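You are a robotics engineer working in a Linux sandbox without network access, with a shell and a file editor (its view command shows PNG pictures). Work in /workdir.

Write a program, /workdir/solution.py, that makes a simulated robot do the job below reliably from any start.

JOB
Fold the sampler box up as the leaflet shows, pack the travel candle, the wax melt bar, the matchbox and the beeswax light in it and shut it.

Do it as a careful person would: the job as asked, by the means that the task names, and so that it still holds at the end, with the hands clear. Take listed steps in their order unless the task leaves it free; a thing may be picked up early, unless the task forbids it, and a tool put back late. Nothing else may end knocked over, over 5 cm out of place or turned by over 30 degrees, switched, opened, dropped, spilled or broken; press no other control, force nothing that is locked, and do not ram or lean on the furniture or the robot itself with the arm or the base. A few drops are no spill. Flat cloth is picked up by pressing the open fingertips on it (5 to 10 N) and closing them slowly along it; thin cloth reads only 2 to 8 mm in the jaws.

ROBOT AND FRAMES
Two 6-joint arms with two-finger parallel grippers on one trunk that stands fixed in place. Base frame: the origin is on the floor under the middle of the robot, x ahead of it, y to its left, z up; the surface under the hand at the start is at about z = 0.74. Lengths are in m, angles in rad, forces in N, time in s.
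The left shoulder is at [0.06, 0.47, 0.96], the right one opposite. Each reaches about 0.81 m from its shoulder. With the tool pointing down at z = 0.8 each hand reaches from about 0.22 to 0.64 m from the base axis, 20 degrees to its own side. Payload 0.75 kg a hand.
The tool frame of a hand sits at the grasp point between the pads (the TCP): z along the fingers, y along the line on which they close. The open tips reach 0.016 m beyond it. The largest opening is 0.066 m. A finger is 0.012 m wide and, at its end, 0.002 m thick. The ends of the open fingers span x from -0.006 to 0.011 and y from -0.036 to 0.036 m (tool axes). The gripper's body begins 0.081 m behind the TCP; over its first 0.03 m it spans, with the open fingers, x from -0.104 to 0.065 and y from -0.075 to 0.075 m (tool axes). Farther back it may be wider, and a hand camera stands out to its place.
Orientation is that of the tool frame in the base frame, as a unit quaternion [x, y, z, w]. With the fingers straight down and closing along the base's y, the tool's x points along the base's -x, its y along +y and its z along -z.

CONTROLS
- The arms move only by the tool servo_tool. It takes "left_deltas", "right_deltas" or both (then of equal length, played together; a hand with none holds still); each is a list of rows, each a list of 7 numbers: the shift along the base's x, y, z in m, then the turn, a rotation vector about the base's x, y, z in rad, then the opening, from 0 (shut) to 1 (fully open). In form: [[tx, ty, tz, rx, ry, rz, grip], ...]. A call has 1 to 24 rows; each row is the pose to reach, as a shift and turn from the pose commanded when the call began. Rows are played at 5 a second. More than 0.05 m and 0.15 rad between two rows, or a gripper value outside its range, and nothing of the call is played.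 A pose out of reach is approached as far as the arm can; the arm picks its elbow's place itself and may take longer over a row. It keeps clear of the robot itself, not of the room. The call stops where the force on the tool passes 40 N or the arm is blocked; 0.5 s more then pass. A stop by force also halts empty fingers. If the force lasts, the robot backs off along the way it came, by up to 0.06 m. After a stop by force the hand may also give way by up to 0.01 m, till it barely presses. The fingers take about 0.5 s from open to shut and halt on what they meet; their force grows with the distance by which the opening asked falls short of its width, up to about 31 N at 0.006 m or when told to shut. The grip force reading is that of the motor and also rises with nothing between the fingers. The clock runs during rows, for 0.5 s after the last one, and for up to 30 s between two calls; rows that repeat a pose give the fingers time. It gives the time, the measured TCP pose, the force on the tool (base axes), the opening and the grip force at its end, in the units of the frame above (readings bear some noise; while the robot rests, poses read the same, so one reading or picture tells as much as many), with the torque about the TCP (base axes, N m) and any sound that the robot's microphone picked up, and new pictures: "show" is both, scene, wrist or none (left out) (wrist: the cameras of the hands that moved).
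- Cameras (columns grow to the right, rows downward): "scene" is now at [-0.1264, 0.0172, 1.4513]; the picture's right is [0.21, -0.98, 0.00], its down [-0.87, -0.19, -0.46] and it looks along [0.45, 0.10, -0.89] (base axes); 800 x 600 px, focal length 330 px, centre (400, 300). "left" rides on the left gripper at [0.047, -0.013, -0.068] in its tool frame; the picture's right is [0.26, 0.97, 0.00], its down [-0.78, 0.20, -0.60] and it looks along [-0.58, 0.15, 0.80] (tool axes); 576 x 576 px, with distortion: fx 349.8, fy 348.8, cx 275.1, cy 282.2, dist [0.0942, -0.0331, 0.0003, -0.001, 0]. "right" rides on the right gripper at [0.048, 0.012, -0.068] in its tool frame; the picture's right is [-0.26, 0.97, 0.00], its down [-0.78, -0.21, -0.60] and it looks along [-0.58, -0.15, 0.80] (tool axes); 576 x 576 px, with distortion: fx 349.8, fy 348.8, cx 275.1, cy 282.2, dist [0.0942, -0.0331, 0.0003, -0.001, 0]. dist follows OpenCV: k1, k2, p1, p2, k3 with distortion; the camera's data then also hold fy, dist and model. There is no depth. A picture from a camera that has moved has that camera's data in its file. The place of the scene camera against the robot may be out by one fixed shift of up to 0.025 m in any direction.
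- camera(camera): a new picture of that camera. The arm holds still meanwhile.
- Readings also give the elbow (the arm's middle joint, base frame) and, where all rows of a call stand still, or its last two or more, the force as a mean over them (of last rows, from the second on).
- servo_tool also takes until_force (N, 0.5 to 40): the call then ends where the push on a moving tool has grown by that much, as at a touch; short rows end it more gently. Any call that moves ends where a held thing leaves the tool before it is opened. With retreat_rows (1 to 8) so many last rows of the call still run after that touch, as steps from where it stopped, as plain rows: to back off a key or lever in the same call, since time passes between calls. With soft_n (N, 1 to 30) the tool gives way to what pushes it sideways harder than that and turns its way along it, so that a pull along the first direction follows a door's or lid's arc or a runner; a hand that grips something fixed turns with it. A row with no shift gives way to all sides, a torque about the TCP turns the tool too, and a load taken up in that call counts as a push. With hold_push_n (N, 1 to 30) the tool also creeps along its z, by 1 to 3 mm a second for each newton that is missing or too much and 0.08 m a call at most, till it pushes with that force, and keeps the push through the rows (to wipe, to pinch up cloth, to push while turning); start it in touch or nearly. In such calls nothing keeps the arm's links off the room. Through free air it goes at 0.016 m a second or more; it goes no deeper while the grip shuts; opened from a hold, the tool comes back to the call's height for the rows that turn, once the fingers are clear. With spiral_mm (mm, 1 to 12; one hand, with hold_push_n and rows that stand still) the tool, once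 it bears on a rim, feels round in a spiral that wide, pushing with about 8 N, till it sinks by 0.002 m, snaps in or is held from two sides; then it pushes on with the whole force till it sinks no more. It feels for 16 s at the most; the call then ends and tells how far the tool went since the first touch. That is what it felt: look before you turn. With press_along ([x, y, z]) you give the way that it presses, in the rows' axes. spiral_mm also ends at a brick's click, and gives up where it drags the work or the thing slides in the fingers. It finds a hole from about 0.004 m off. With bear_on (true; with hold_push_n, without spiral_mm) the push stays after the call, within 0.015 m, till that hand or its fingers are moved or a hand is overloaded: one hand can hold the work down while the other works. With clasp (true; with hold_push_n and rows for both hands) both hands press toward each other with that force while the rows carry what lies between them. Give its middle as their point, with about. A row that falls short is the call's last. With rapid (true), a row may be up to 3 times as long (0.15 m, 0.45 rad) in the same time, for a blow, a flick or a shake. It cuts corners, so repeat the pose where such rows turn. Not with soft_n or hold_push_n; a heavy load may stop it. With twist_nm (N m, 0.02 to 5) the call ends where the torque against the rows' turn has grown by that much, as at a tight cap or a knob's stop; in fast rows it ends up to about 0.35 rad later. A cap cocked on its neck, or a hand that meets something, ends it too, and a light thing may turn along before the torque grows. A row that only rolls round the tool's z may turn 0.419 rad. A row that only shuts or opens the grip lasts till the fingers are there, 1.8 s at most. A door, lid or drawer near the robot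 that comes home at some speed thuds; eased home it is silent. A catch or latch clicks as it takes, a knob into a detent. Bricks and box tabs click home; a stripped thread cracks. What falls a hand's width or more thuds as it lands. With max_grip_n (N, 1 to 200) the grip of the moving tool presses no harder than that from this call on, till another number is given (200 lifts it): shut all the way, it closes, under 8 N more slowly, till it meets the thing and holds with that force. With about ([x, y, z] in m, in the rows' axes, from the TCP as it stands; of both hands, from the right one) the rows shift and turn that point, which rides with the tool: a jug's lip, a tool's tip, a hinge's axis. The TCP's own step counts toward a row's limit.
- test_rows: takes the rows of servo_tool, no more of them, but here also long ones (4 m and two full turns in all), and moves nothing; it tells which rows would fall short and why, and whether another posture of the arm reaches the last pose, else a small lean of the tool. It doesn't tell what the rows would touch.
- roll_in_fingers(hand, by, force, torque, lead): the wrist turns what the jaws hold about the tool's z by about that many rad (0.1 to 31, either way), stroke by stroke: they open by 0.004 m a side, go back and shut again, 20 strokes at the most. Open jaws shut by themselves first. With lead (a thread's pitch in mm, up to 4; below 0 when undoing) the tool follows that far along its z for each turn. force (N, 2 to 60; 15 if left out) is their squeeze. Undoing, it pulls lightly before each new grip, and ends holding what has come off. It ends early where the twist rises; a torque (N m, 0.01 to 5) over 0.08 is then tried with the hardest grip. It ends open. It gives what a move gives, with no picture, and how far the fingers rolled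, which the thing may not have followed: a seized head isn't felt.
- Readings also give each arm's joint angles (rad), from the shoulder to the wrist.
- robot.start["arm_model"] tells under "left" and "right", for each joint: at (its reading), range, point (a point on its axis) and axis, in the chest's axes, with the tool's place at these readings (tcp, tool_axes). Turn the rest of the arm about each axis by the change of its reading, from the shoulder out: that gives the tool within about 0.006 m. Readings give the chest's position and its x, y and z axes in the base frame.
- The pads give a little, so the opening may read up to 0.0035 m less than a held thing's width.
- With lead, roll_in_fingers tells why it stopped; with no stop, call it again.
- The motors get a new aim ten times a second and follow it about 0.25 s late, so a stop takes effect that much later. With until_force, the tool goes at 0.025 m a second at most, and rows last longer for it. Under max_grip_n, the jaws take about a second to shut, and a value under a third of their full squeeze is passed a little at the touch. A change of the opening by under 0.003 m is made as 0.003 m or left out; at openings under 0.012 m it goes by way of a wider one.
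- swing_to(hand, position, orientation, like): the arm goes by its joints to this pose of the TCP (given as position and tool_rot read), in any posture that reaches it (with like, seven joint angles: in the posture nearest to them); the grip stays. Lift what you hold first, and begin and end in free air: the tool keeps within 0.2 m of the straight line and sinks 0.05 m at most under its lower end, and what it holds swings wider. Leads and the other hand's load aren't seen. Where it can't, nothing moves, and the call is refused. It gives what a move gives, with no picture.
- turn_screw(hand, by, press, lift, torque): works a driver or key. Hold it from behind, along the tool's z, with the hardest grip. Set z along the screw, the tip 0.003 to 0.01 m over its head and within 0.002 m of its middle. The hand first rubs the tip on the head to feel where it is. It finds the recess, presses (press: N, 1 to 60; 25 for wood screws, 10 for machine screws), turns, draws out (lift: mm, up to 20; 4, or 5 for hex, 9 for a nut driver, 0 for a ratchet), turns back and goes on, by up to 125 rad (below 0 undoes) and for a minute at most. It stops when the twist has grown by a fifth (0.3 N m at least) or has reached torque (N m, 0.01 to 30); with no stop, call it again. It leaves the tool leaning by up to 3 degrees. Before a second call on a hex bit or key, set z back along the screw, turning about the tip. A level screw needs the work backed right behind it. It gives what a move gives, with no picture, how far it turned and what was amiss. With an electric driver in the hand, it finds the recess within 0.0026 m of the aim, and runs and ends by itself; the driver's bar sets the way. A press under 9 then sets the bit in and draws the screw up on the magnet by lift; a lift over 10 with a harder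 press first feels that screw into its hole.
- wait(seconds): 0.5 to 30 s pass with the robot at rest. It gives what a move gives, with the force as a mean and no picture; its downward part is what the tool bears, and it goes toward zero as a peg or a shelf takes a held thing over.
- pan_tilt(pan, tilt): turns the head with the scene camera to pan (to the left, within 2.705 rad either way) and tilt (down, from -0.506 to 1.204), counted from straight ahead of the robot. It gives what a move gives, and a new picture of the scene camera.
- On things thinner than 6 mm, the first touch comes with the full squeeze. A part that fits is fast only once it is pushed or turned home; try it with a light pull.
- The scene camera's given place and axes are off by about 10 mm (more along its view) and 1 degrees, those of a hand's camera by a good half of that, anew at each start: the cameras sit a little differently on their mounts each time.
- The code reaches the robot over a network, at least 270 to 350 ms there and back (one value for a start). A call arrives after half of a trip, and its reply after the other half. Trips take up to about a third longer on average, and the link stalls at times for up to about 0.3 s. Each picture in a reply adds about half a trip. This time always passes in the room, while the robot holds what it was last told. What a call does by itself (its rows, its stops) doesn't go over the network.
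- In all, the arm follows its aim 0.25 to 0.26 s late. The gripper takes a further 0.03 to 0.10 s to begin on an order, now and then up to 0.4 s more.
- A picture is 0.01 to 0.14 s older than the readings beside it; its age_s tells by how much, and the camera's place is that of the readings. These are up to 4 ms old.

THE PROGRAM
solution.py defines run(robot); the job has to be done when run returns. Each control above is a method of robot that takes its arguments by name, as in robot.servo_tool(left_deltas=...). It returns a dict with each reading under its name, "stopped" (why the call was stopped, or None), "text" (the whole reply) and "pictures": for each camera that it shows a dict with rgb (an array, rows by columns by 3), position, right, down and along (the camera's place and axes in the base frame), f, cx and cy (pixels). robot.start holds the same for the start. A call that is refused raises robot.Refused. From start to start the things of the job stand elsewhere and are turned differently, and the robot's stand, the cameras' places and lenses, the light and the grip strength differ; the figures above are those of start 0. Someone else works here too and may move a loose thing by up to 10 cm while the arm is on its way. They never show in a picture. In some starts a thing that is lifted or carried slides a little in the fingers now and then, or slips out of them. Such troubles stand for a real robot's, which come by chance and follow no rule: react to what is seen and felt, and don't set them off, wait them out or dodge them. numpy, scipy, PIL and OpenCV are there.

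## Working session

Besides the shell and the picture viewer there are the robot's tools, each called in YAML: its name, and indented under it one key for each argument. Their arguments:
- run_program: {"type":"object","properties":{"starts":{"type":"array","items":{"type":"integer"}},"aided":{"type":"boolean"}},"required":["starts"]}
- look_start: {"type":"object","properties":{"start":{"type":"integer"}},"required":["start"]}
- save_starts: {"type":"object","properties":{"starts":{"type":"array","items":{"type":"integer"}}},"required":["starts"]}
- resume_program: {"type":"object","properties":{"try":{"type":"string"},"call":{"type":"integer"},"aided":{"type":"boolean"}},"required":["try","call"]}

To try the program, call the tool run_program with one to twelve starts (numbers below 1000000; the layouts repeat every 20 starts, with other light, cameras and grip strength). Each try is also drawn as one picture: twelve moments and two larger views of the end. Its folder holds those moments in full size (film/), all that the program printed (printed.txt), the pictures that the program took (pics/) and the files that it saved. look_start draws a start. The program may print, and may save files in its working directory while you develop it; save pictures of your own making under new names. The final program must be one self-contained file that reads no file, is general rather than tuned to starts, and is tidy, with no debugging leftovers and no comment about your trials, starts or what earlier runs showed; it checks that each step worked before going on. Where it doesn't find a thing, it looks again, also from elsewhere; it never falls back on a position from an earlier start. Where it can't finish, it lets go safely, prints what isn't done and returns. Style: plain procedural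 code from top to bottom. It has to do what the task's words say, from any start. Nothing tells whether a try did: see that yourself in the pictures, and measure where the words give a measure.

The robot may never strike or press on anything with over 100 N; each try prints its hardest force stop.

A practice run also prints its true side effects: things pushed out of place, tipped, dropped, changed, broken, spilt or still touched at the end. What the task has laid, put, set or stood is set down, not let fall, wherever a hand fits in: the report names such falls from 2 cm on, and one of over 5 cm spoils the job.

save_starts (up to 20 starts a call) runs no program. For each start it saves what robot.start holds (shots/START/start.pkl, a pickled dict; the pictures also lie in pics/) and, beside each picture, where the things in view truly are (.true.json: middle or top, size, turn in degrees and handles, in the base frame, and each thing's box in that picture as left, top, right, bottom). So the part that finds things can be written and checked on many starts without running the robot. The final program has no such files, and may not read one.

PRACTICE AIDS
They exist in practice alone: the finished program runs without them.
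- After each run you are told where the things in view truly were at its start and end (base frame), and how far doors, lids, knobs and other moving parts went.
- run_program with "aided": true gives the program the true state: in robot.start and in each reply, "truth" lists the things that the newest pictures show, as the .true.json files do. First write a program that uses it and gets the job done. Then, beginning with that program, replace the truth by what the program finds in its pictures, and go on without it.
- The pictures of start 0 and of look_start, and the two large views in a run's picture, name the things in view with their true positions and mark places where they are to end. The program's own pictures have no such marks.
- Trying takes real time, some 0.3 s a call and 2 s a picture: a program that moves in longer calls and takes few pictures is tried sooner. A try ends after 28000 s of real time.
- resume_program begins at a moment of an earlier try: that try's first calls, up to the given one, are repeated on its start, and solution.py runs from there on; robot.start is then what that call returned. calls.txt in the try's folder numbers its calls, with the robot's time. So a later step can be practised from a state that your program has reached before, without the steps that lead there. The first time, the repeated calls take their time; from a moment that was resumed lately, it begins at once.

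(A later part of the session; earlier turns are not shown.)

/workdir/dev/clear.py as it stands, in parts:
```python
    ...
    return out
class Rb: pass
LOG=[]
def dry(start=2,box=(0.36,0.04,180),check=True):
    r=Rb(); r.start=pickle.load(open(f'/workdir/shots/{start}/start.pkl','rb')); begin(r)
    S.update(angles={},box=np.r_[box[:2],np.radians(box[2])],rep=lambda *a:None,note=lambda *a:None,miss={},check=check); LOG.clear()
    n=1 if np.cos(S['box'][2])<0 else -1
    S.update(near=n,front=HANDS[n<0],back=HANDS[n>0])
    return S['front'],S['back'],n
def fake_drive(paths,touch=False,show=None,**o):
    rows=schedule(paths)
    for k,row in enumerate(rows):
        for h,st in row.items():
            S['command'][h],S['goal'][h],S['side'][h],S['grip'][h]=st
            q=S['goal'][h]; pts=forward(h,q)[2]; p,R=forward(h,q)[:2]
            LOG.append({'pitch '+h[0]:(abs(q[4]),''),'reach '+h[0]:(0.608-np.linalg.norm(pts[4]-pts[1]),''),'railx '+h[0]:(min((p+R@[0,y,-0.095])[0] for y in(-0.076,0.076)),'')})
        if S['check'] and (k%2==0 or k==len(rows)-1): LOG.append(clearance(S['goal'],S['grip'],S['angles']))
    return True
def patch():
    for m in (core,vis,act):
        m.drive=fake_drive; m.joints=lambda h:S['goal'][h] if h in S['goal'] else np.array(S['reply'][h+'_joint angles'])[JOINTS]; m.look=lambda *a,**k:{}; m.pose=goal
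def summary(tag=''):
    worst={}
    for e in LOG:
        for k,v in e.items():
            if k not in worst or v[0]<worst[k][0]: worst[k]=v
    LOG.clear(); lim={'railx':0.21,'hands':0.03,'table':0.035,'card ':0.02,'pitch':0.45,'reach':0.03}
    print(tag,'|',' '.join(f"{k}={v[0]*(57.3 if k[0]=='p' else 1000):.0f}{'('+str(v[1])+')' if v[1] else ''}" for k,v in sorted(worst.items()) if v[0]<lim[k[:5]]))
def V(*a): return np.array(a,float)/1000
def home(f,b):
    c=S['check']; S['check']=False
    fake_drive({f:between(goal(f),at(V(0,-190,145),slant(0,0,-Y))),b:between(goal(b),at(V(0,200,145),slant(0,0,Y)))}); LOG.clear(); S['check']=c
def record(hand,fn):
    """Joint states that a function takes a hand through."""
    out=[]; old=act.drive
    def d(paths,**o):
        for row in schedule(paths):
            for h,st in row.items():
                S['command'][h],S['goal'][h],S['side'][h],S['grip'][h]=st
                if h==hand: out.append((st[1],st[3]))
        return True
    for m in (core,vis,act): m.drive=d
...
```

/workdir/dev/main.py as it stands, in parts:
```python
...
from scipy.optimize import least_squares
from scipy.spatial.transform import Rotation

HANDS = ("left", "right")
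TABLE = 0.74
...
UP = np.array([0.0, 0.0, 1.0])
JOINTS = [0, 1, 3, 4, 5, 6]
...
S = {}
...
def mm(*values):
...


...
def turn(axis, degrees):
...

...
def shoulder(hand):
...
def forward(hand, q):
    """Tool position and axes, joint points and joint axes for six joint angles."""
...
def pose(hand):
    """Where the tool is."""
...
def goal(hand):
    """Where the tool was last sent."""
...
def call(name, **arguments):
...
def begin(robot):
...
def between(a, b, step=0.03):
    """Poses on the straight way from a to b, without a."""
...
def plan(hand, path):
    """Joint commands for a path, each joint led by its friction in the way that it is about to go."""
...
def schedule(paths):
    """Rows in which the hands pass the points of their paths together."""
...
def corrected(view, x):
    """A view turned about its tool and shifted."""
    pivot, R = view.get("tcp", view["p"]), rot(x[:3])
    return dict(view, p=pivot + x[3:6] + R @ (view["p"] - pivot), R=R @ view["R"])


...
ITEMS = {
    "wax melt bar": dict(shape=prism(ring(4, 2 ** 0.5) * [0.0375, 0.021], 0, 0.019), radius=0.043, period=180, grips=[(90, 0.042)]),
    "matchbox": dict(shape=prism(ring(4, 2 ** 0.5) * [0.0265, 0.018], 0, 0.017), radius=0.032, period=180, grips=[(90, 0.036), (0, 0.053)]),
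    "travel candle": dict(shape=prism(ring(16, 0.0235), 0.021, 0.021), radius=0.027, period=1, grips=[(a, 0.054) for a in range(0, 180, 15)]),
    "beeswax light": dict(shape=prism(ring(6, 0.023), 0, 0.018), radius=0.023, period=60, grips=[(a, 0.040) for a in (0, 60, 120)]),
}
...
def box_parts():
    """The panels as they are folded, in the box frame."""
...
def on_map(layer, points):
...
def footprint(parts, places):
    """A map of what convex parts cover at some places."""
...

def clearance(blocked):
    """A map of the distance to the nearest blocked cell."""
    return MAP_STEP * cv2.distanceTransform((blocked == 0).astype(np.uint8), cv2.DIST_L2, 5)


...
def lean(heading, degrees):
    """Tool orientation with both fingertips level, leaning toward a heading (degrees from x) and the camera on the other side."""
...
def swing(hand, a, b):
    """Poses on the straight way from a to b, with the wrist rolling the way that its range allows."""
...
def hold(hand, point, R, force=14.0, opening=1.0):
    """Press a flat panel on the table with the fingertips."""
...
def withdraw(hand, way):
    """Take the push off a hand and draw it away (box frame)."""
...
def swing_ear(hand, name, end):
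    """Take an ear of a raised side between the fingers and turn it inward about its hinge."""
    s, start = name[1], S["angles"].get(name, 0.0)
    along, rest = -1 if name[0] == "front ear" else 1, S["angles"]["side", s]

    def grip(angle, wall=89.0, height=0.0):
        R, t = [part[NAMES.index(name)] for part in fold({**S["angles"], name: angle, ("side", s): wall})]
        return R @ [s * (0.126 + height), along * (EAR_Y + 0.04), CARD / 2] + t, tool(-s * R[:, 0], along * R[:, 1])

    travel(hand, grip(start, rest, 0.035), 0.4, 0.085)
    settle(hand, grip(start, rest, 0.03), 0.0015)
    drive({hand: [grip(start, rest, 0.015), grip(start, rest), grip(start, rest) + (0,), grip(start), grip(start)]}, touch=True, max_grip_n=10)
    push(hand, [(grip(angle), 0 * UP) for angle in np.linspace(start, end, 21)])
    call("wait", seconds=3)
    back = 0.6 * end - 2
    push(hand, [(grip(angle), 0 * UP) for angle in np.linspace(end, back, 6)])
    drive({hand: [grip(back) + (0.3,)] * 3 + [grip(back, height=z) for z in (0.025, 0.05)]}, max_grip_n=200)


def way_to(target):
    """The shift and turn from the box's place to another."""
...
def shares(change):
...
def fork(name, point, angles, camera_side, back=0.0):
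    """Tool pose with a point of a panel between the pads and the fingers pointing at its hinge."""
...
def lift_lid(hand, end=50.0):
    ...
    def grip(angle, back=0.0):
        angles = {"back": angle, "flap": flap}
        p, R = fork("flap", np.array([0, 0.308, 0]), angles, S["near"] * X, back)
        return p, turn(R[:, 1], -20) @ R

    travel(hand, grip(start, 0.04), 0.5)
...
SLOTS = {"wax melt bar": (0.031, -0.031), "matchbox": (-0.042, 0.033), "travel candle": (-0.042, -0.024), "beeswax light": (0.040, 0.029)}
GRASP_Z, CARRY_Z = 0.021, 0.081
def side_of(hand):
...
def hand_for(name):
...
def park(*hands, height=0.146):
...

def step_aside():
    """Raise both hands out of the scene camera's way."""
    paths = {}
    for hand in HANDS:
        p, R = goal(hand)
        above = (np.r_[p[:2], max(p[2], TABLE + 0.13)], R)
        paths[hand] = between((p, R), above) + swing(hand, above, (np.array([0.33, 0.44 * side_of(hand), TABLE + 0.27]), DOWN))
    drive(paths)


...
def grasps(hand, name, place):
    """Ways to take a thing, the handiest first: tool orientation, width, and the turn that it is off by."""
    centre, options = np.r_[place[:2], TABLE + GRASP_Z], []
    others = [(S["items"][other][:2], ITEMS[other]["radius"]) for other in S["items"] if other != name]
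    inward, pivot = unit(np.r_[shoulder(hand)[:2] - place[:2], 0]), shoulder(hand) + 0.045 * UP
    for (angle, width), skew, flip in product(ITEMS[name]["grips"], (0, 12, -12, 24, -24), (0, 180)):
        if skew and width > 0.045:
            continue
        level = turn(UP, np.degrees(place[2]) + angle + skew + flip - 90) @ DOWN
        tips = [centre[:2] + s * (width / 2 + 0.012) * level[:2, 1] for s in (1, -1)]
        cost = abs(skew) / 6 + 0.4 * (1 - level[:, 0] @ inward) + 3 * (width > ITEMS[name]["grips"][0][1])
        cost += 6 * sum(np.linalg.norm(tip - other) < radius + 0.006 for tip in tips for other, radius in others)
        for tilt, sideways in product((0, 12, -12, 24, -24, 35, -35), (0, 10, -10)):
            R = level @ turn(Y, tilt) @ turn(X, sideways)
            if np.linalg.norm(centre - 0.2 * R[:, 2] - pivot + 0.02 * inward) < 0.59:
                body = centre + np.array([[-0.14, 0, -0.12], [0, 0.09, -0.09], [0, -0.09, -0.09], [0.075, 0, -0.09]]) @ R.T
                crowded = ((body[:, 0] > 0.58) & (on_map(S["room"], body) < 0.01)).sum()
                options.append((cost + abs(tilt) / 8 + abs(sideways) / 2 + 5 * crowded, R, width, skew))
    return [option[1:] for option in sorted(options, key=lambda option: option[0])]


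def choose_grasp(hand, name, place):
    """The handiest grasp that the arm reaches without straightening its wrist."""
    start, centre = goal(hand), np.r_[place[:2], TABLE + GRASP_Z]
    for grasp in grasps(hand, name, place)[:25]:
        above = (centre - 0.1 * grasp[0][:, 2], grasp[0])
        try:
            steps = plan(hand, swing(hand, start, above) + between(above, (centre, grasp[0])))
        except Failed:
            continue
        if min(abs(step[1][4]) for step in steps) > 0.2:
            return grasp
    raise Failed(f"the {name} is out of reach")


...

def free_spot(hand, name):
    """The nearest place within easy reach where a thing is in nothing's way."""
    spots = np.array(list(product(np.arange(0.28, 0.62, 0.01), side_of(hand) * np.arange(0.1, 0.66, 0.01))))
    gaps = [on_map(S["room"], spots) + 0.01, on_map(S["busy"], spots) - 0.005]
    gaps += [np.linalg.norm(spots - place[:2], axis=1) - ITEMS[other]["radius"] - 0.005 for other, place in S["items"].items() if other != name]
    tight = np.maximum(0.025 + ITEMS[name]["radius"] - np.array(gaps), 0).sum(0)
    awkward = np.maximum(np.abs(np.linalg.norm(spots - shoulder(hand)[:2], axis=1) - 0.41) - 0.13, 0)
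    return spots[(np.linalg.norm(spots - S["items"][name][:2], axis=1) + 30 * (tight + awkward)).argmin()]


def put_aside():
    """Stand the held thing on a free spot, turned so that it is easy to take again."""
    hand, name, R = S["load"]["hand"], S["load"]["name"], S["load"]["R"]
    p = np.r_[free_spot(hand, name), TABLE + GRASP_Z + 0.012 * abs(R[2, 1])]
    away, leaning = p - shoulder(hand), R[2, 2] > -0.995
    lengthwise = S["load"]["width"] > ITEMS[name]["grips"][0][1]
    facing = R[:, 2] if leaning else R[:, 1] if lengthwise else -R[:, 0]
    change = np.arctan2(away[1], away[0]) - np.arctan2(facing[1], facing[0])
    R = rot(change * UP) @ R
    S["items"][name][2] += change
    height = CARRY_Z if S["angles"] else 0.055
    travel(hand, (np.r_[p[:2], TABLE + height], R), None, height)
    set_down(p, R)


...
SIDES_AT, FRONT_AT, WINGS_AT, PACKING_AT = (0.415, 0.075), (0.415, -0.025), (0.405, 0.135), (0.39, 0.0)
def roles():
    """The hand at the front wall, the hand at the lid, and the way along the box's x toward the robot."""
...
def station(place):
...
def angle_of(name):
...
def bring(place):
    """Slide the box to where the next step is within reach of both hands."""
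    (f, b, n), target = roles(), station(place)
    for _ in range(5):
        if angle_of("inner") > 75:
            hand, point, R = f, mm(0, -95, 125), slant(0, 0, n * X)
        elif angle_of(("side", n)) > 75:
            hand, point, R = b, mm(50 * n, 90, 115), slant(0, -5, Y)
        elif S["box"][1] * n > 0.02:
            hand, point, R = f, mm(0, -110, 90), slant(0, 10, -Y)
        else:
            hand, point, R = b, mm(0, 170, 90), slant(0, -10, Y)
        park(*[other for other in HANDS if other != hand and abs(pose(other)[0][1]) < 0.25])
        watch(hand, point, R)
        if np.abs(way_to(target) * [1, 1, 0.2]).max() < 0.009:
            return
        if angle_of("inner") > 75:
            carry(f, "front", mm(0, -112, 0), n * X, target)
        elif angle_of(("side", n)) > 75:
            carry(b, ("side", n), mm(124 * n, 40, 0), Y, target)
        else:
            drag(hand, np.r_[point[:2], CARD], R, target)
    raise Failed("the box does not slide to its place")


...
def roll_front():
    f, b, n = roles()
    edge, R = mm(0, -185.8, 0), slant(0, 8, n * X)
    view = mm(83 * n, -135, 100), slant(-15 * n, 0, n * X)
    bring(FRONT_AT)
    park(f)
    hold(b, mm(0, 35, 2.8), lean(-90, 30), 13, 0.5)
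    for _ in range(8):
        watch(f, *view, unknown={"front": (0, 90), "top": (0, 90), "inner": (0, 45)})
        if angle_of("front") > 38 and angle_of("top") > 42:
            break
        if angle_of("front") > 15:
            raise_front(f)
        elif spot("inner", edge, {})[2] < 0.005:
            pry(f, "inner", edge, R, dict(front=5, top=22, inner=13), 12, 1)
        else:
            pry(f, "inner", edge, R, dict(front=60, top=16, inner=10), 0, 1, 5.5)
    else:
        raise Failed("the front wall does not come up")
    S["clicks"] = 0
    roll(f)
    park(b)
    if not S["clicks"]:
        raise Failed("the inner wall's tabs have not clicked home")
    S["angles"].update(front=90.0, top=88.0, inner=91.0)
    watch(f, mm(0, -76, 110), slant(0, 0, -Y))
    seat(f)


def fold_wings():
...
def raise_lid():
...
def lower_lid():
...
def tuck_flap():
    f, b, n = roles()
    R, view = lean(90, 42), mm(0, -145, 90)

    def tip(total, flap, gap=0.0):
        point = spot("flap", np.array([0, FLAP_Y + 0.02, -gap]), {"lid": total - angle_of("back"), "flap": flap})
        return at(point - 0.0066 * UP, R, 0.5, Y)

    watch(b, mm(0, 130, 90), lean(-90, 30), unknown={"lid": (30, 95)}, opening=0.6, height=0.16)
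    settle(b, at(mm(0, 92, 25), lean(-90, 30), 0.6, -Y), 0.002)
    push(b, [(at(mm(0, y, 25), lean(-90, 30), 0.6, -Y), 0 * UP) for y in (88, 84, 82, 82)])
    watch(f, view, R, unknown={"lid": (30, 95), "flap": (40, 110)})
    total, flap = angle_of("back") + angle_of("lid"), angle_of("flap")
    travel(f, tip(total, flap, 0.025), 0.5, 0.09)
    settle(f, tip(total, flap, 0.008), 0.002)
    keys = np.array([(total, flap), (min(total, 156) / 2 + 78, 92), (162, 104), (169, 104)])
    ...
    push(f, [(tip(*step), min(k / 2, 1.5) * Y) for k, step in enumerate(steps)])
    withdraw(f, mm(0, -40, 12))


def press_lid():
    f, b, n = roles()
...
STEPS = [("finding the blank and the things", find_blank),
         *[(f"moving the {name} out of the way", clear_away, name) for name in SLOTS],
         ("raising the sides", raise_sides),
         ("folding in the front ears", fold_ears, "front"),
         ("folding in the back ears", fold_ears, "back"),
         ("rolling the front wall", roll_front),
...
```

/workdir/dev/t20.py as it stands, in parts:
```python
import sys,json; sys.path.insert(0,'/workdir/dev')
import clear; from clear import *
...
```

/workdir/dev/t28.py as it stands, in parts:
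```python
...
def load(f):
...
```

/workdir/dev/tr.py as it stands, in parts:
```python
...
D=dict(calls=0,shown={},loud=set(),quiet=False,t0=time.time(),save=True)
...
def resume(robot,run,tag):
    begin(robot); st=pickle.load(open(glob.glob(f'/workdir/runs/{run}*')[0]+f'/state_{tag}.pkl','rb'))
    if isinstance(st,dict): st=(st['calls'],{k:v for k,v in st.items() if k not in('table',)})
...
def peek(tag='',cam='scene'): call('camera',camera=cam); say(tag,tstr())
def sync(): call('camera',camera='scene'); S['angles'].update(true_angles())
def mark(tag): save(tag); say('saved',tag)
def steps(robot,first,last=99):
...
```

```bash
cd /workdir; python3 - <<'E'
src=open('dev/main.py').read()
src=src.replace('shoulder(hand) + 0.045 * UP','S["arm"][hand]["point"][1]').replace(' - pivot + 0.02 * inward)',' - pivot)')
open('dev/main.py','w').write(src)
old=open('dev/old2/clear.py').read()
head=old[old.index('from scipy.spatial'):old.index('class Rb')]
open('dev/dry.py','w').write('''"""dev only: clearances and dry runs of main.py"""
import main as M, pickle, json, sys
from main import *
'''+head.replace('def clearance(','def gaps(')+'''
class Rb: pass
LOG=[]
def note(e):
    f=sys._getframe(2); names=[]
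    while f and len(names)<6:
        if f.f_code.co_filename.endswith('main.py'): names.append((f.f_code.co_name,f.f_lineno))
        f=f.f_back
    names=[n for n in names if n[0] not in('travel','push','settle','shut_fingers')]
    w=names[0][0]+':'+str(names[min(1,len(names)-1)][1]) if names else ''
    LOG.append({k:(v[0],f'{v[1]} {w}'.strip()) for k,v in e.items()})
def fake_drive(paths,touch=False,**o):
    rows=schedule(paths); S['ncalls']+=(len(rows)+23)//24; S['nrows']+=len(rows)
    for k,row in enumerate(rows):
        for h,st in row.items():
            S['command'][h],S['goal'][h],S['side'][h],S['grip'][h]=st
            q=S['goal'][h]; pts=forward(h,q)[2]; p,R=forward(h,q)[:2]
            note({'pitch '+h[0]:(abs(q[4]),''),'reach '+h[0]:(0.608-np.linalg.norm(pts[4]-pts[1]),''),'railx '+h[0]:(min((p+R@[0,y,-0.095])[0] for y in(-0.076,0.076)),'')})
        if S['check'] and (k%3==0 or k==len(rows)-1): note(gaps(S['goal'],S['grip'],S['angles']))
def after(name,fn):
    old=getattr(M,name)
    def w(*a,**k): r=old(*a,**k); fn(*a,**k); return r
    setattr(M,name,w)
def patch():
    M.drive=fake_drive; M.joints=lambda h:S['goal'][h] if h in S['goal'] else np.array(S['reply'][h+'_joint angles'])[JOINTS]
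    M.look=lambda *a,**k:True; M.pose=goal; M.call=lambda *a,**k:None; M.spy=lambda *a:0.0; M.holds=lambda *a:True
    after('pry',lambda h,name,edge,R,end,*a:S['angles'].update({k:min(0.45*v,M.angle_of(k)+18) if v>30 else 0.4*v for k,v in end.items()}))
    after('sweep',lambda h,name,edge,R,end,*a:S['angles'].update({name:0.6*end}))
    after('swing_ear',lambda h,name,end:S['angles'].update({name:88}))
    after('raise_front',lambda h:S['angles'].update(front=52,top=56,inner=14))
    after('roll',lambda h:S.update(clicks=2) or S['angles'].update(front=90,top=90,inner=90))
    after('lift_lid',lambda h,*a:S['angles'].update(back=12,lid=6))
def dry(start=2,box=None,check=True):
    r=Rb(); r.start=pickle.load(open(f'/workdir/shots/{start}/start.pkl','rb')); begin(r); t={}
    for cam in ('scene','left','right'): t.update({x['name']:x for x in json.load(open(f'/workdir/shots/{start}/pics/000_{cam}.true.json'))['things']})
    T=lambda n:np.r_[t[n]['centre'][:2],np.radians(t[n]['yaw'])]
    S.update(box=T('sampler box') if box is None else np.r_[box[:2],np.radians(box[2])],check=check,ncalls=0,nrows=0,items={n:T(n) for n in ITEMS if n in t},things=t); LOG.clear()
    S['near']=1 if np.cos(S['box'][2])<0 else -1
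    S['room']=np.ones((341,341)); change=way_to(station(SIDES_AT))
    S["busy"] = M.clearance(footprint(box_parts(), [S["box"] + share * change for share in shares(change)] + [station(FRONT_AT)]))
    step_aside(); LOG.clear()
    return roles()
LIM={'railx':0.2,'hands':0.025,'table':0.03,'card ':0.012,'pitch':0.25,'reach':0.012}
def summary(tag='',always=True):
    worst={}
    for e in LOG:
        for k,v in e.items():
            if k not in worst or v[0]<worst[k][0]: worst[k]=v
    LOG.clear(); s=' '.join(f"{k}={v[0]*(57.3 if k[0]=='p' else 1000):.0f}({v[1]})" for k,v in sorted(worst.items()) if v[0]<LIM[k[:5]])
    if s or always: print(tag,'|',s)
def T(tag,fn,*a,always=True):
    import traceback
    try: fn(*a); summary(tag,always); return True
    except Failed as e: print(tag,'FAILED',e,[f'{t.name}:{t.lineno}' for t in traceback.extract_tb(e.__traceback__)][1:5]); LOG.clear()
''')
E
cat > dev/t30.py <<'E'
import sys; sys.path.insert(0,'/workdir/dev')
from dry import *
patch()
for start in map(int,sys.argv[1:]):
    dry(start); print('start',start,S['box'].round(2))
    for name,fn,*a in M.STEPS[1:]+[(f.__name__,f) for f in (M.lower_lid,M.tuck_flap,M.press_lid)]:
        if a and a[0] in ITEMS and a[0] not in S['items']: continue
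        T(name,fn,*a,always=False)
    print(S['ncalls'],S['nrows'])
E
time OMP_NUM_THREADS=1 python3 dev/t30.py 2 1
```

```text
start 2 [ 0.41  0.   -3.04]
raising the sides | hands=1(d405/rail pry:1446) railx r=180(sweep:1454)
rolling the front wall | card l=-1(inner go:1070) hands=1(rail/d405 raise_front:1521) table l=29(rail raise_front:1521)
folding the lid's wings and flap | card l=-1(('back ear', 1) sweep:1454) hands=3(plate/d405 pry:1446) railx l=181(sweep:1454) table l=20(d405 sweep:1454) table r=25(cam pry:1446)
packing the matchbox FAILED the matchbox is out of reach ['pack:1571', 'pick:1254', 'choose_grasp:1232']
packing the travel candle FAILED the travel candle is out of reach ['pack:1571', 'pick:1254', 'choose_grasp:1232']
raising the lid | pitch r=7(lift_lid:1599)
press_lid | hands=9(d405/d405 press_lid:1644)
351 2574
start 1 [ 0.48 -0.07  0.51]
raising the sides | card l=12(('back ear', -1) hold:1480) hands=2(rail/d405 pry:1446) railx l=181(sweep:1454)
rolling the front wall | card r=-1(inner go:1070) hands=1(d405/rail raise_front:1521) table r=29(rail raise_front:1521)
folding the lid's wings and flap | card r=-1(('back ear', -1) sweep:1454) hands=3(d405/plate pry:1446) railx r=181(sweep:1454) table l=25(cam pry:1446) table r=20(d405 sweep:1454)
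raising the lid | pitch l=7(lift_lid:1599)
press_lid | hands=10(d405/d405 press_lid:1644)
359 2581
real	0m23.580s
user	0m23.521s
sys	0m0.052s
```

```bash
cd /workdir; cat >> dev/dry.py <<'E'
def detail(*names):
    for name in names:
        def mk(name,old):
            def w(*a,**k):
                summary('   ..',False); r=old(*a,**k); summary(f'   {name} {a[0][0]} {a[1] if len(a)>1 and isinstance(a[1],(str,tuple)) else ""}',False); return r
            return w
        setattr(M,name,mk(name,getattr(M,name)))
E
python3 - <<'E'
s=open('/workdir/dev/dry.py').read()
s=s.replace("""    names=[n for n in names if n[0] not in('travel','push','settle','shut_fingers')]
    w=names[0][0]+':'+str(names[min(1,len(names)-1)][1]) if names else ''""","""    w=names[0][0] if names else ''; names=[n for n in names if n[0] not in('travel','push','settle','shut_fingers')]; w+=f':{names[0][1]}' if names else ''""")
s=s.replace("note(gaps(S['goal'],S['grip'],S['angles']))","note({a:(v[0],f'{v[1]} {k}/{len(rows)}') for a,v in gaps(S['goal'],S['grip'],S['angles']).items()})")
open('/workdir/dev/dry.py','w').write(s)
E
cat > dev/t31.py <<'E'
import sys; sys.path.insert(0,'/workdir/dev')
from dry import *
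patch(); detail('pry','sweep','raise_front','roll','lift_lid','swing_ear','watch'); LIM.update(railx=0.17,table=0.02); LIM['card ']=-9
dry(2)
for name,fn,*a in M.STEPS[5:10]+M.STEPS[-1:]+[(f.__name__,f) for f in (M.lower_lid,M.tuck_flap,M.press_lid)]: T(name,fn,*a)
E
OMP_NUM_THREADS=1 python3 dev/t31.py; grep -n 'def pry' -A32 dev/main.py | grep -n 'travel\|push\|settle\|withdraw'; grep -n 'def raise_front' dev/main.py
```

```text
   pry l ('side', -1) | hands=23(rail/d405 8/9 push:951)
   pry l ('side', -1) | hands=23(rail/d405 7/8 push:951)
   pry r ('side', 1) | hands=1(d405/rail 9/10 push:951)
   watch r  | hands=11(d405/rail 0/7 travel:883)
   pry r ('side', 1) | hands=1(d405/rail 6/8 push:951)
   watch r  | hands=11(d405/rail 0/7 travel:883)
   sweep r ('side', 1) | hands=7(d405/rail 12/16 push:967)
   sweep l ('side', -1) | hands=23(rail/d405 12/16 push:967)
raising the sides | 
folding in the front ears | 
folding in the back ears | 
   pry l inner | hands=18(finger/d405 12/13 push:951)
   raise_front l  | hands=1(rail/d405 7/8 push:1037)
   watch l  | hands=19(rail/d405 0/6 travel:883)
   roll l  | hands=3(rail/d405 3/4 push:1056)
rolling the front wall | 
   pry l ('wing', 1) | hands=3(plate/d405 6/9 push:951)
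   watch l  | hands=6(rail/d405 0/7 travel:883)
   pry l ('wing', 1) | hands=5(rail/d405 3/4 push:911)
   watch l  | hands=5(rail/d405 0/7 travel:883)
   sweep l ('wing', 1) | hands=7(rail/d405 12/16 push:967)
   .. | table l=20(d405 3/4 push:896)
   watch r  | table l=20(d405 0/5 travel:883)
   pry r flap | table l=20(d405 3/4 push:911)
   watch r  | table l=20(d405 0/17 travel:883)
   pry r flap | table l=20(d405 0/19 travel:940)
   watch r  | table l=20(d405 0/17 travel:883)
   sweep r flap | table l=20(d405 2/3 push:969)
   watch r  | table l=20(d405 0/17 travel:883)
   watch r  | table l=20(d405 0/7 travel:883)
   pry r ('wing', -1) | table l=20(d405 0/8 travel:940)
   watch r  | table l=20(d405 0/7 travel:883)
   pry r ('wing', -1) | table l=20(d405 0/8 travel:940)
   watch r  | table l=20(d405 0/7 travel:883)
   sweep r ('wing', -1) | table l=20(d405 2/3 push:969)
   watch r  | table l=20(d405 0/6 travel:883)
folding the lid's wings and flap | table l=20(d405 0/7 travel:1169)
   lift_lid r  | pitch r=7(push:1135)
raising the lid | 
lower_lid | 
tuck_flap | 
press_lid | hands=9(d405/d405 6/8 push:1644)
18:940-    travel(hand, tip(0, 0.007, 0.02)[0][:2], 1, 0.11)
19:941-    settle(hand, tip(0, 0.007, 0.004)[0][:2])
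22:944-    push(hand, stroke)
29:951-    push(hand, stroke)
30:952-    withdraw(hand, 0.05 * UP + 0.015 * out)
1022:def raise_front(hand):
```

```bash
cd /workdir; sed -i 's/^dry(2)/M.pushing=lambda h,w,*a:w\ndry(2)/' dev/t31.py; OMP_NUM_THREADS=1 python3 dev/t31.py
```

```text
   pry l ('side', -1) | hands=23(rail/d405 3/4 push:911)
   watch l  | hands=23(rail/d405 0/7 travel:883)
   pry l ('side', -1) | hands=24(rail/d405 3/4 push:911)
   watch l  | hands=24(rail/d405 0/7 travel:883)
   pry r ('side', 1) | hands=17(d405/rail 8/9 push:951)
   watch r  | hands=21(d405/rail 0/7 travel:883)
   pry r ('side', 1) | hands=19(d405/rail 7/8 push:951)
   watch r  | hands=21(d405/rail 0/7 travel:883)
   sweep r ('side', 1) | hands=24(d405/rail 12/16 push:967)
raising the sides | 
folding in the front ears FAILED the left hand cannot reach [0.355 0.124 0.781] ['fold_ears:1500', 'w:102', 'w:65', 'swing_ear:985']
folding in the back ears FAILED the right hand cannot reach [ 0.351 -0.071  0.781] ['fold_ears:1500', 'w:102', 'w:65', 'swing_ear:985']
   pry l inner | hands=8(rail/d405 12/13 push:951)
   raise_front l  | hands=1(rail/d405 4/5 push:911)
   watch l  | hands=1(rail/d405 0/6 travel:883)
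   roll l  | hands=6(rail/d405 3/5 push:1056)
rolling the front wall | 
   pry l ('wing', 1) | hands=15(rail/d405 3/4 push:911)
   watch l  | hands=15(rail/d405 0/7 travel:883)
   pry l ('wing', 1) | hands=15(rail/d405 3/4 push:911)
   watch l  | hands=15(rail/d405 0/7 travel:883)
folding the lid's wings and flap | 
   lift_lid r  | pitch r=7(push:1135)
raising the lid | 
lower_lid | 
tuck_flap | 
press_lid | hands=9(d405/d405 6/8 push:1644)
```

```bash
cd /workdir; python3 - <<'E'
src=open('dev/main.py').read()
def sub(a,b,cnt=1):
    global src
    assert src.count(a)==cnt,(a,src.count(a))
    src=src.replace(a,b)
sub('''    call("wait", seconds=3)
    withdraw(hand, 0.06 * UP)
''','''    call("wait", seconds=3)
    withdraw(hand, mm(0, -30, 55))
''')
sub('hold(b, mm(0, 35, 2.8), lean(-90, 30), 13, 0.5)','hold(b, mm(0, 35, 2.8), lean(-90, 34), 13, 0.35)')
sub('''        p, R = fork("flap", np.array([0, 0.308, 0]), angles, S["near"] * X, back)
        return p, turn(R[:, 1], -20) @ R
''','''        return fork("flap", np.array([0, 0.308, 0]), angles, S["near"] * X, back)
''')
sub('''    withdraw(f, mm(0, -40, 12))
''','''    withdraw(f, mm(0, -40, 12))
    withdraw(b, mm(0, 40, 30))
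    park(b)
''')
open('dev/main.py','w').write(src)
E
OMP_NUM_THREADS=1 python3 dev/t31.py | tail -12
cat > dev/t32.py <<'E'
import sys; sys.path.insert(0,'/workdir/dev')
from dry import *
patch()
for i in range(20):
    dry(i,check=False); s=f"{i:2d} "
    for name in SLOTS:
        if name not in S['items']: s+='  --  |'; continue
        p=S['items'][name]; h=hand_for(name); s+=f" {p[0]:.2f} {p[1]:.2f} r{np.linalg.norm(p[:2]-shoulder(h)[:2]):.2f} {'B' if on_map(S['busy'],p)<ITEMS[name]['radius']+0.012 else ' '}"
        try: R,w,sk=choose_grasp(h,name,p); s+=f" {np.degrees(np.arccos(-R[2,2])):.0f}/{w*1000:.0f}/{sk}|"
        except Failed: s+=f' FAIL{len(grasps(h,name,p))}|'
    print(s)
E
OMP_NUM_THREADS=1 python3 dev/t32.py
```

```text
   raise_front l  | hands=8(rail/d405 3/6 push:1038)
   roll l  | hands=15(rail/d405 3/5 push:1056)
rolling the front wall | 
   pry l ('wing', 1) | hands=15(rail/d405 3/4 push:911)
   watch l  | hands=15(rail/d405 0/7 travel:883)
   pry l ('wing', 1) | hands=15(rail/d405 3/4 push:911)
   watch l  | hands=15(rail/d405 0/7 travel:883)
folding the lid's wings and flap | 
raising the lid | 
lower_lid | 
tuck_flap | 
press_lid | 
 0  0.52 -0.34 r0.47 B 0/42/0| 0.61 -0.27 r0.58   0/36/0| 0.41 -0.32 r0.38 B 0/54/0| 0.42 0.37 r0.37   0/40/0|
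 1  0.40 -0.40 r0.35   0/42/0| 0.57 -0.36 r0.52   0/36/0| 0.35 -0.29 r0.34 B 0/54/0| 0.47 0.34 r0.43 B 0/40/0|
 2  0.30 -0.36 r0.26 B 0/42/0| 0.67 -0.17 r0.68   35/53/0| 0.47 -0.39 r0.42   0/54/0| 0.52 0.23 r0.51 B 0/40/0|
 3  0.56 -0.52 r0.50   0/42/0| 0.28 -0.37 r0.25   0/36/0| 0.38 -0.36 r0.34 B 0/54/0| 0.43 0.26 r0.43 B 0/40/0|
 4  0.51 -0.35 r0.47 B 0/42/0| 0.36 -0.28 r0.36 B 0/36/0| 0.60 -0.30 r0.57   0/54/0| 0.44 0.40 r0.39   0/40/0|
 5  0.44 -0.41 r0.39   0/42/0| 0.57 -0.30 r0.54 B 0/36/0| 0.67 -0.39 r0.62   12/54/0| 0.36 0.27 r0.36 B 0/40/0|
 6  0.34 -0.47 r0.28   0/42/0| 0.56 -0.29 r0.53 B 0/36/0| 0.50 -0.41 r0.44   0/54/0| 0.45 0.34 r0.41   0/40/0|
 7  0.45 -0.39 r0.40 B 0/42/0| 0.66 -0.18 r0.66   24/36/0| 0.51 -0.29 r0.49 B 0/54/0| 0.42 0.43 r0.37   0/40/0|
 8  0.47 -0.42 r0.41   0/42/0| 0.59 -0.47 r0.53   0/36/0| 0.35 -0.40 r0.30   0/54/0| 0.46 0.29 r0.43 B 0/40/0|
 9  0.37 -0.48 r0.31   0/42/0| 0.47 -0.34 r0.43 B 0/36/0| 0.66 -0.23 r0.65   24/54/0| 0.69 0.32 r0.65   24/40/0|
10  0.31 -0.32 r0.29 B 0/42/0| 0.52 -0.31 r0.49 B 0/36/0| 0.43 -0.30 r0.40 B 0/54/0| 0.63 0.31 r0.59   12/40/0|
11  0.33 -0.36 r0.28 B 0/42/0| 0.64 -0.39 r0.59   0/36/0| 0.52 -0.42 r0.46   0/54/0| 0.32 0.27 r0.33 B 0/40/0|
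12  0.50 -0.36 r0.45   0/42/0| 0.31 -0.27 r0.32 B 0/36/0| 0.35 -0.40 r0.30   0/54/0| 0.54 0.48 r0.48   0/40/0|
13  0.37 -0.33 r0.34 B 0/42/0| 0.55 -0.29 r0.52 B 0/36/0| 0.60 -0.38 r0.55   0/54/0| 0.40 0.36 r0.36   0/40/0|
14  0.52 -0.42 r0.46   0/42/0| 0.33 -0.36 r0.29   0/36/0| 0.37 -0.45 r0.31   0/54/0| 0.45 0.38 r0.40 B 0/40/0|
15  0.55 -0.44 r0.49   0/42/0| 0.44 -0.41 r0.39   0/36/0| 0.42 -0.32 r0.39 B 0/54/0| 0.34 0.33 r0.31   0/40/0|
16  0.48 -0.37 r0.43 B 0/42/0| 0.64 -0.28 r0.61   12/36/0| 0.54 -0.45 r0.48   0/54/0| 0.53 0.31 r0.50   0/40/0|
17  0.63 -0.34 r0.59   0/42/0| 0.36 -0.43 r0.30   0/36/0| 0.51 -0.34 r0.47 B 0/54/0| 0.31 0.22 r0.35 B 0/40/0|
18  0.66 -0.25 r0.64   24/42/0| 0.48 -0.33 r0.44 B 0/36/0| 0.30 -0.38 r0.26   0/54/0| 0.55 0.28 r0.52   0/40/0|
19  0.38 -0.34 r0.34 B 0/42/0| 0.55 -0.29 r0.52 B 0/36/0| 0.28 -0.34 r0.26   0/54/0| 0.50 0.32 r0.47   0/40/0|
```

```bash
cd /workdir; python3 - <<'E'
src=open('dev/main.py').read()
def sub(a,b,cnt=1):
    global src
    assert src.count(a)==cnt,(a,src.count(a))
    src=src.replace(a,b)
sub('''    park(*[other for other in HANDS if other != hand and abs(pose(other)[0][1]) < 0.25])
    for _ in range(3):
        pick''','''    make_way(*HANDS)
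    for _ in range(3):
        pick''')
sub('''        park(*[other for other in HANDS if other != hand and abs(pose(other)[0][1]) < 0.25])
''','''        make_way(b if hand == f else f)
''')
sub('''def step_aside():''','''def make_way(*hands):
    """Park those of some hands that are over the middle of the table."""
    park(*[hand for hand in hands if goal(hand)[0][1] * side_of(hand) < 0.25])


def step_aside():''')
open('dev/main.py','w').write(src)
E
sed -i 's/^patch()/patch(); LIM.update(railx=0.17,table=0.018,hands=0.0); LIM["card "]=-9/; s/dry(start)/dry(start,check=False)/' dev/t30.py; time OMP_NUM_THREADS=1 python3 dev/t30.py $(seq 0 19)
```

```text
start 0 [ 0.47  0.06 -3.09]
366 2688
start 1 [ 0.48 -0.07  0.51]
364 2629
start 2 [ 0.41  0.   -3.04]
packing the matchbox FAILED the matchbox is out of reach ['pack:1575', 'pick:1258', 'choose_grasp:1236']
packing the travel candle FAILED the travel candle is out of reach ['pack:1575', 'pick:1258', 'choose_grasp:1236']
raising the lid | pitch r=11(travel:883)
354 2594
start 3 [ 0.39  0.   -3.04]
367 2689
start 4 [0.45 0.16 2.93]
366 2700
start 5 [0.45 0.03 2.95]
375 2738
start 6 [0.46 0.02 2.83]
358 2665
start 7 [0.45 0.08 2.74]
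375 2745
start 8 [0.47 0.04 2.71]
357 2646
start 9 [0.46 0.08 2.9 ]
375 2736
start 10 [0.46 0.15 2.98]
384 2800
start 11 [ 0.42  0.   -2.81]
packing the matchbox | reach r=12(travel:1261)
367 2696
start 12 [ 0.41  0.04 -0.07]
356 2588
start 13 [ 0.41  0.08 -3.04]
366 2691
start 14 [ 0.43 -0.01 -0.3 ]
356 2594
start 15 [0.41 0.04 2.65]
357 2659
start 16 [ 0.46 -0.    2.95]
367 2700
start 17 [ 0.42 -0.01  2.86]
367 2693
start 18 [0.33 0.03 3.05]
366 2692
start 19 [0.45 0.06 2.95]
366 2703
real	1m7.845s
user	1m7.772s
sys	0m0.048s
```

```bash
cd /workdir; cat > dev/t33.py <<'E'
import sys; sys.path.insert(0,'/workdir/dev')
from dry import *
patch(); dry(2,check=False)
for name,fn,*a in M.STEPS[1:11]: fn(*a)
print(S['items']); park('right')
for name in ('matchbox','travel candle'):
  p=S['items'][name]; c=np.r_[p[:2],TABLE+GRASP_Z]
  for g in grasps('right',name,p)[:6]:
    above=(c-0.1*g[0][:,2],g[0])
    try: st=plan('right',swing('right',goal('right'),above)+between(above,(c,g[0]))); print(name,g[0][:,2].round(2),g[0][:,0].round(2),min(abs(s[1][4]) for s in st))
    except Failed as e: print(name,g[0][:,2].round(2),g[0][:,0].round(2),e)
E
OMP_NUM_THREADS=1 python3 dev/t33.py
```

```text
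{'wax melt bar': array([ 0.421     , -0.031     ,  0.17642444]), 'matchbox': array([ 0.671     , -0.171     ,  2.23402144]), 'travel candle': array([ 0.472     , -0.392     , -2.04203522]), 'beeswax light': array([0.55      , 0.27      , 3.27742126])}
matchbox [ 0.45  0.35 -0.82] [-0.65 -0.5  -0.57] 0.5234970925053829
matchbox [ 0.45  0.35 -0.82] [0.65 0.5  0.57] 0.5214259512561152
matchbox [ 0.55  0.21 -0.81] [-0.65 -0.5  -0.57] 0.4378771204123053
matchbox [ 0.34  0.48 -0.81] [-0.65 -0.5  -0.57] 0.7079771599240596
matchbox [ 0.34  0.48 -0.81] [0.65 0.5  0.57] 0.7061744508889797
matchbox [ 0.55  0.21 -0.81] [0.65 0.5  0.57] the right hand cannot reach [ 0.616 -0.192  0.842]
travel candle [ 0.  0. -1.] [-0.95 -0.31  0.  ] 0.7504018196640938
travel candle [ 0.  0. -1.] [-1.   -0.05  0.  ] 0.7504050510954818
travel candle [ 0.  0. -1.] [-0.84 -0.54  0.  ] 0.7503301277677411
travel candle [ 0.  0. -1.] [-0.98  0.21  0.  ] 0.7503396019942157
travel candle [ 0.  0. -1.] [-0.67 -0.74  0.  ] 0.7501948476590414
travel candle [ 0.  0. -1.] [-0.89  0.45  0.  ] 0.7502099195191823
```

```bash
cd /workdir; python3 - <<'E'
src=open('dev/main.py').read()
def sub(a,b,cnt=1):
    global src
    assert src.count(a)==cnt,(a,src.count(a))
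    src=src.replace(a,b)
sub('for step in steps) > 0.2:','for step in steps[-5:]) > 0.2:')
sub('''def free_spot(hand, name):
    """The nearest place within easy reach where a thing is in nothing's way."""''','''def free_spot(hand, name, nearest, farthest):
    """The next place where a thing is in nothing's way, within some distances from a hand's shoulder."""''')
sub('''    awkward = np.maximum(np.abs(np.linalg.norm(spots - shoulder(hand)[:2], axis=1) - 0.41) - 0.13, 0)
''','''    reach = np.linalg.norm(spots - shoulder(hand)[:2], axis=1)
    awkward = np.abs(reach - np.clip(reach, nearest, farthest))
''')
sub('''    p = np.r_[free_spot(hand, name), TABLE + GRASP_Z + 0.012 * abs(R[2, 1])]
    away, leaning = p - shoulder(hand), R[2, 2] > -0.995
    lengthwise = S["load"]["width"] > ITEMS[name]["grips"][0][1]
    facing = R[:, 2] if leaning else R[:, 1] if lengthwise else -R[:, 0]
''','''    leaning = R[2, 2] > -0.995
    p = np.r_[free_spot(hand, name, *((0.55, 0.575) if leaning else (0.28, 0.55))), TABLE + GRASP_Z + 0.012 * abs(R[2, 1])]
    away, facing = p - shoulder(hand), R[:, 2] if leaning else -R[:, 0]
''')
sub('''    S["items"][name][2] += change
''','''    S["items"][name][2] += change
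''')
open('dev/main.py','w').write(src)
E
OMP_NUM_THREADS=1 python3 dev/t30.py 2 7 9 18
cat > solution.py <<'E'
import sys; sys.path.insert(0,'/workdir/dev')
from tr import *
@guarded
def run(robot):
    f,b,n=resume(robot,'070','a'); sync(); S['room']=np.ones((341,341))
    M.fold_wings(); mark('a')
    M.raise_lid(); mark('b')
    D.update(loud={'lower_lid','tuck_flap','press_lid'},chunk=4)
    M.lower_lid(); peek('lowered'); mark('c')
    M.tuck_flap(); peek('tucked'); mark('d')
    M.press_lid(); peek('pressed')
E
```

```text
start 2 [ 0.41  0.   -3.04]
packing the matchbox | pitch r=8(set_down:1298)
376 2765
start 7 [0.45 0.08 2.74]
375 2737
start 9 [0.46 0.08 2.9 ]
375 2730
start 18 [0.33 0.03 3.05]
366 2692
```

resume_program:
  try: "070_start2"
  call: 447
  aided: true

```text
start 2: the program ran to its end; ended at 1014 s after 0 calls; force stops 0; side effects: none; picture: runs/081_start2/film.png
truly, at the start (base frame, m): sampler box middle [0.409, 0.002, 0.741], turned -174.0 degrees; travel candle middle [0.472, -0.392, 0.75], turned -117.0 degrees; sampler box inside top [0.409, 0.0, 0.743], turned -174.0 degrees; wax melt bar middle [0.298, -0.356, 0.749], turned -61.0 degrees; matchbox middle [0.671, -0.171, 0.748], turned 128.0 degrees; beeswax light middle [0.515, 0.232, 0.749], turned 166.0 degrees; sampler box right side middle [0.299, -0.009, 0.741], turned to 0.0 degrees (shut 90.0, open 0.0); sampler box front wall middle [0.398, 0.108, 0.741], turned to -0.0 degrees (shut 90.0, open 0.0); sampler box right front ear middle [0.288, 0.098, 0.741], turned to -0.0 degrees (shut 90.0, open 0.0); sampler box right lid wing middle [0.33, -0.218, 0.741], turned to 0.0 degrees (shut 90.0, open 0.0); sampler box wall top middle [0.396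, 0.135, 0.741], turned to -0.0 degrees (shut 90.0, open 0.0); sampler box lid middle [0.43, -0.204, 0.741], turned to 0.0 degrees (shut 90.0, open 0.0); sampler box inner wall middle [0.393, 0.163, 0.741], turned to 0.0 degrees (shut 90.0, open 0.0); sampler box right back ear middle [0.31, -0.114, 0.741], turned to 0.0 degrees (shut 90.0, open 0.0); sampler box back wall middle [0.42, -0.104, 0.741], turned to -0.0 degrees (shut 90.0, open 0.0); sampler box lid flap middle [0.44, -0.3, 0.741], turned to 0.0 degrees (shut 90.0, open 0.0)
truly, at the end (base frame, m): sampler box middle [0.417, 0.151, 0.742], turned 179.0 degrees; travel candle middle [0.472, -0.392, 0.75], turned -117.0 degrees; sampler box inside top [0.417, 0.149, 0.743], turned 179.0 degrees; wax melt bar middle [0.361, -0.439, 0.749], turned -84.0 degrees; matchbox middle [0.671, -0.171, 0.748], turned 128.0 degrees; beeswax light middle [0.419, 0.42, 0.749], turned 166.0 degrees; sampler box wall top middle [0.418, 0.23, 0.791], turned to 86.9 degrees (shut 90.0, open 0.0); sampler box front wall middle [0.418, 0.233, 0.766], turned to 89.4 degrees (shut 90.0, open 0.0); sampler box inner wall middle [0.418, 0.226, 0.767], turned to 92.2 degrees (shut 90.0, open 0.0); sampler box right front ear middle [0.361, 0.23, 0.766], turned to 89.6 degrees (shut 90.0, open 0.0); sampler box left front ear middle [0.475, 0.228, 0.765], turned to 89.6 degrees (shut 90.0, open 0.0); sampler box right side middle [0.33, 0.152, 0.766], turned to 90.5 degrees (shut 90.0, open 0.0); sampler box lid flap middle [0.412, -0.153, 0.742], turned to 0.2 degrees (shut 90.0, open 0.0); sampler box left side middle [0.503, 0.15, 0.766], turned to 91.5 degrees (shut 90.0, open 0.0); sampler box right back ear middle [0.356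, 0.069, 0.766], turned to 79.7 degrees (shut 90.0, open 0.0); sampler box left back ear middle [0.474, 0.07, 0.765], turned to 85.3 degrees (shut 90.0, open 0.0)
truly, parts that move: sampler box right side turns from 90 (shut) to 0 (open) degrees: 0 at the start, 0 to 90.5 on the way, 90.5 at the end; sampler box front wall turns from 90 (shut) to 0 (open) degrees: -0 at the start, -0 to 89.4 on the way, 89.4 at the end; sampler box right front ear turns from 90 (shut) to 0 (open) degrees: -0 at the start, -0 to 89.6 on the way, 89.6 at the end; sampler box right lid wing turns from 90 (shut) to 0 (open) degrees: 0 at the start, 0 to 0 on the way, 0 at the end; sampler box wall top turns from 90 (shut) to 0 (open) degrees: -0 at the start, -0 to 86.9 on the way, 86.9 at the end; sampler box lid turns from 90 (shut) to 0 (open) degrees: 0 at the start, 0 to 0 on the way, 0 at the end; sampler box inner wall turns from 90 (shut) to 0 (open) degrees: 0 at the start, 0 to 92.2 on the way, 92.2 at the end; sampler box right back ear turns from 90 (shut) to 0 (open) degrees: 0 at the start, 0 to 79.7 on the way, 79.7 at the end
ERR KeyError('left') ['run:5', 'resume:74', 'begin:153']
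#0 saved z
```

```bash
cd /workdir; python3 - <<'E'
s=open('dev/tr.py').read()
s=s.replace("    begin(robot); st=","    S.update(robot=robot,reply=robot.start,clicks=0,load=None,table={},scene=np.zeros(6),items={},near=1); st=")
open('dev/tr.py','w').write(s)
E
```

```text
(no output)
```

resume_program:
  try: "070_start2"
  call: 447
  aided: true

```text
start 2: the program ran to its end; ended at 1024 s after 7 calls; force stops 0; side effects: none; picture: runs/082_start2/film.png
truly, at the start (base frame, m): sampler box middle [0.409, 0.002, 0.741], turned -174.0 degrees; travel candle middle [0.472, -0.392, 0.75], turned -117.0 degrees; sampler box inside top [0.409, 0.0, 0.743], turned -174.0 degrees; wax melt bar middle [0.298, -0.356, 0.749], turned -61.0 degrees; matchbox middle [0.671, -0.171, 0.748], turned 128.0 degrees; beeswax light middle [0.515, 0.232, 0.749], turned 166.0 degrees; sampler box right side middle [0.299, -0.009, 0.741], turned to 0.0 degrees (shut 90.0, open 0.0); sampler box front wall middle [0.398, 0.108, 0.741], turned to -0.0 degrees (shut 90.0, open 0.0); sampler box right front ear middle [0.288, 0.098, 0.741], turned to -0.0 degrees (shut 90.0, open 0.0); sampler box right lid wing middle [0.33, -0.218, 0.741], turned to 0.0 degrees (shut 90.0, open 0.0); sampler box wall top middle [0.396, 0.135, 0.741], turned to -0.0 degrees (shut 90.0, open 0.0); sampler box lid middle [0.43, -0.204, 0.741], turned to 0.0 degrees (shut 90.0, open 0.0); sampler box inner wall middle [0.393, 0.163, 0.741], turned to 0.0 degrees (shut 90.0, open 0.0); sampler box right back ear middle [0.31, -0.114, 0.741], turned to 0.0 degrees (shut 90.0, open 0.0); sampler box back wall middle [0.42, -0.104, 0.741], turned to -0.0 degrees (shut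 90.0, open 0.0); sampler box lid flap middle [0.44, -0.3, 0.741], turned to 0.0 degrees (shut 90.0, open 0.0)
truly, at the end (base frame, m): sampler box middle [0.417, 0.151, 0.742], turned 179.0 degrees; travel candle middle [0.472, -0.392, 0.75], turned -117.0 degrees; sampler box inside top [0.417, 0.149, 0.743], turned 179.0 degrees; wax melt bar middle [0.361, -0.439, 0.749], turned -84.0 degrees; matchbox middle [0.671, -0.171, 0.748], turned 128.0 degrees; beeswax light middle [0.419, 0.42, 0.749], turned 166.0 degrees; sampler box wall top middle [0.418, 0.23, 0.791], turned to 86.9 degrees (shut 90.0, open 0.0); sampler box front wall middle [0.418, 0.233, 0.766], turned to 89.4 degrees (shut 90.0, open 0.0); sampler box inner wall middle [0.418, 0.226, 0.767], turned to 92.2 degrees (shut 90.0, open 0.0); sampler box right front ear middle [0.361, 0.23, 0.766], turned to 89.6 degrees (shut 90.0, open 0.0); sampler box left front ear middle [0.475, 0.228, 0.765], turned to 89.6 degrees (shut 90.0, open 0.0); sampler box right side middle [0.33, 0.152, 0.766], turned to 90.5 degrees (shut 90.0, open 0.0); sampler box left side middle [0.503, 0.15, 0.766], turned to 91.5 degrees (shut 90.0, open 0.0); sampler box lid flap middle [0.412, -0.153, 0.742], turned to 0.2 degrees (shut 90.0, open 0.0); sampler box left back ear middle [0.474, 0.07, 0.765], turned to 85.3 degrees (shut 90.0, open 0.0); sampler box right back ear middle [0.356, 0.069, 0.766], turned to 79.7 degrees (shut 90.0, open 0.0)
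truly, parts that move: sampler box right side turns from 90 (shut) to 0 (open) degrees: 0 at the start, 0 to 90.5 on the way, 90.5 at the end; sampler box front wall turns from 90 (shut) to 0 (open) degrees: -0 at the start, -0 to 89.4 on the way, 89.4 at the end; sampler box right front ear turns from 90 (shut) to 0 (open) degrees: -0 at the start, -0 to 89.6 on the way, 89.6 at the end; sampler box right lid wing turns from 90 (shut) to 0 (open) degrees: 0 at the start, 0 to 0 on the way, 0 at the end; sampler box wall top turns from 90 (shut) to 0 (open) degrees: -0 at the start, -0 to 86.9 on the way, 86.9 at the end; sampler box lid turns from 90 (shut) to 0 (open) degrees: 0 at the start, 0 to 0 on the way, 0 at the end; sampler box inner wall turns from 90 (shut) to 0 (open) degrees: 0 at the start, 0 to 92.2 on the way, 92.2 at the end; sampler box right back ear turns from 90 (shut) to 0 (open) degrees: 0 at the start, 0 to 79.7 on the way, 79.7 at the end
#450 look l 0.40 FAILED r=(-0 0 -0) d=(-0 -3 0)  T:front=89 top=87 inner=92 side+=90 fear+=90 bear+=80 side-=92 fear-=90 bear-=85 box=(417 151 1 179) 
#450 find_box 0.17 (419 152 -179) 
#450 look l 0.47 FAILED r=(-0 0 1) d=(2 2 1)   
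#452 look l 0.43 FAILED r=(-0 0 -0) d=(-0 -2 -1)   
#452 find_box 0.21 (415 152 -181) 
#452 look l 0.43 FAILED r=(-0 0 -1) d=(1 2 -0)   
#454 look l 0.40 FAILED r=(-0 0 -0) d=(-0 -3 1)   
#454 find_box 0.19 (414 150 -181) 
#454 look l 0.40 FAILED r=(-0 0 -1) d=(0 0 1)   
ERR Failed('the box is not seen') ['run:6', 'fold_wings:1544', 'bring:1432', 'watch:887']
#454 saved z
```

```bash
cd /workdir; python3 dev/mont.py last 2 1.0 fit0450 fit0452; python3 - <<'E'
import pickle,glob
for f in sorted(glob.glob('runs/082*/views/*'))[:1]: print(pickle.load(open(f,'rb'))[0]['table'])
for f in sorted(glob.glob('runs/078*/views/*'))[:9]: print(f,pickle.load(open(f,'rb'))[0]['table'])
E
```

```text
[-0.01056888 -0.0020633 ]Traceback (most recent call last):
  File "<stdin>", line 3, in <module>
KeyError: 'table'
```

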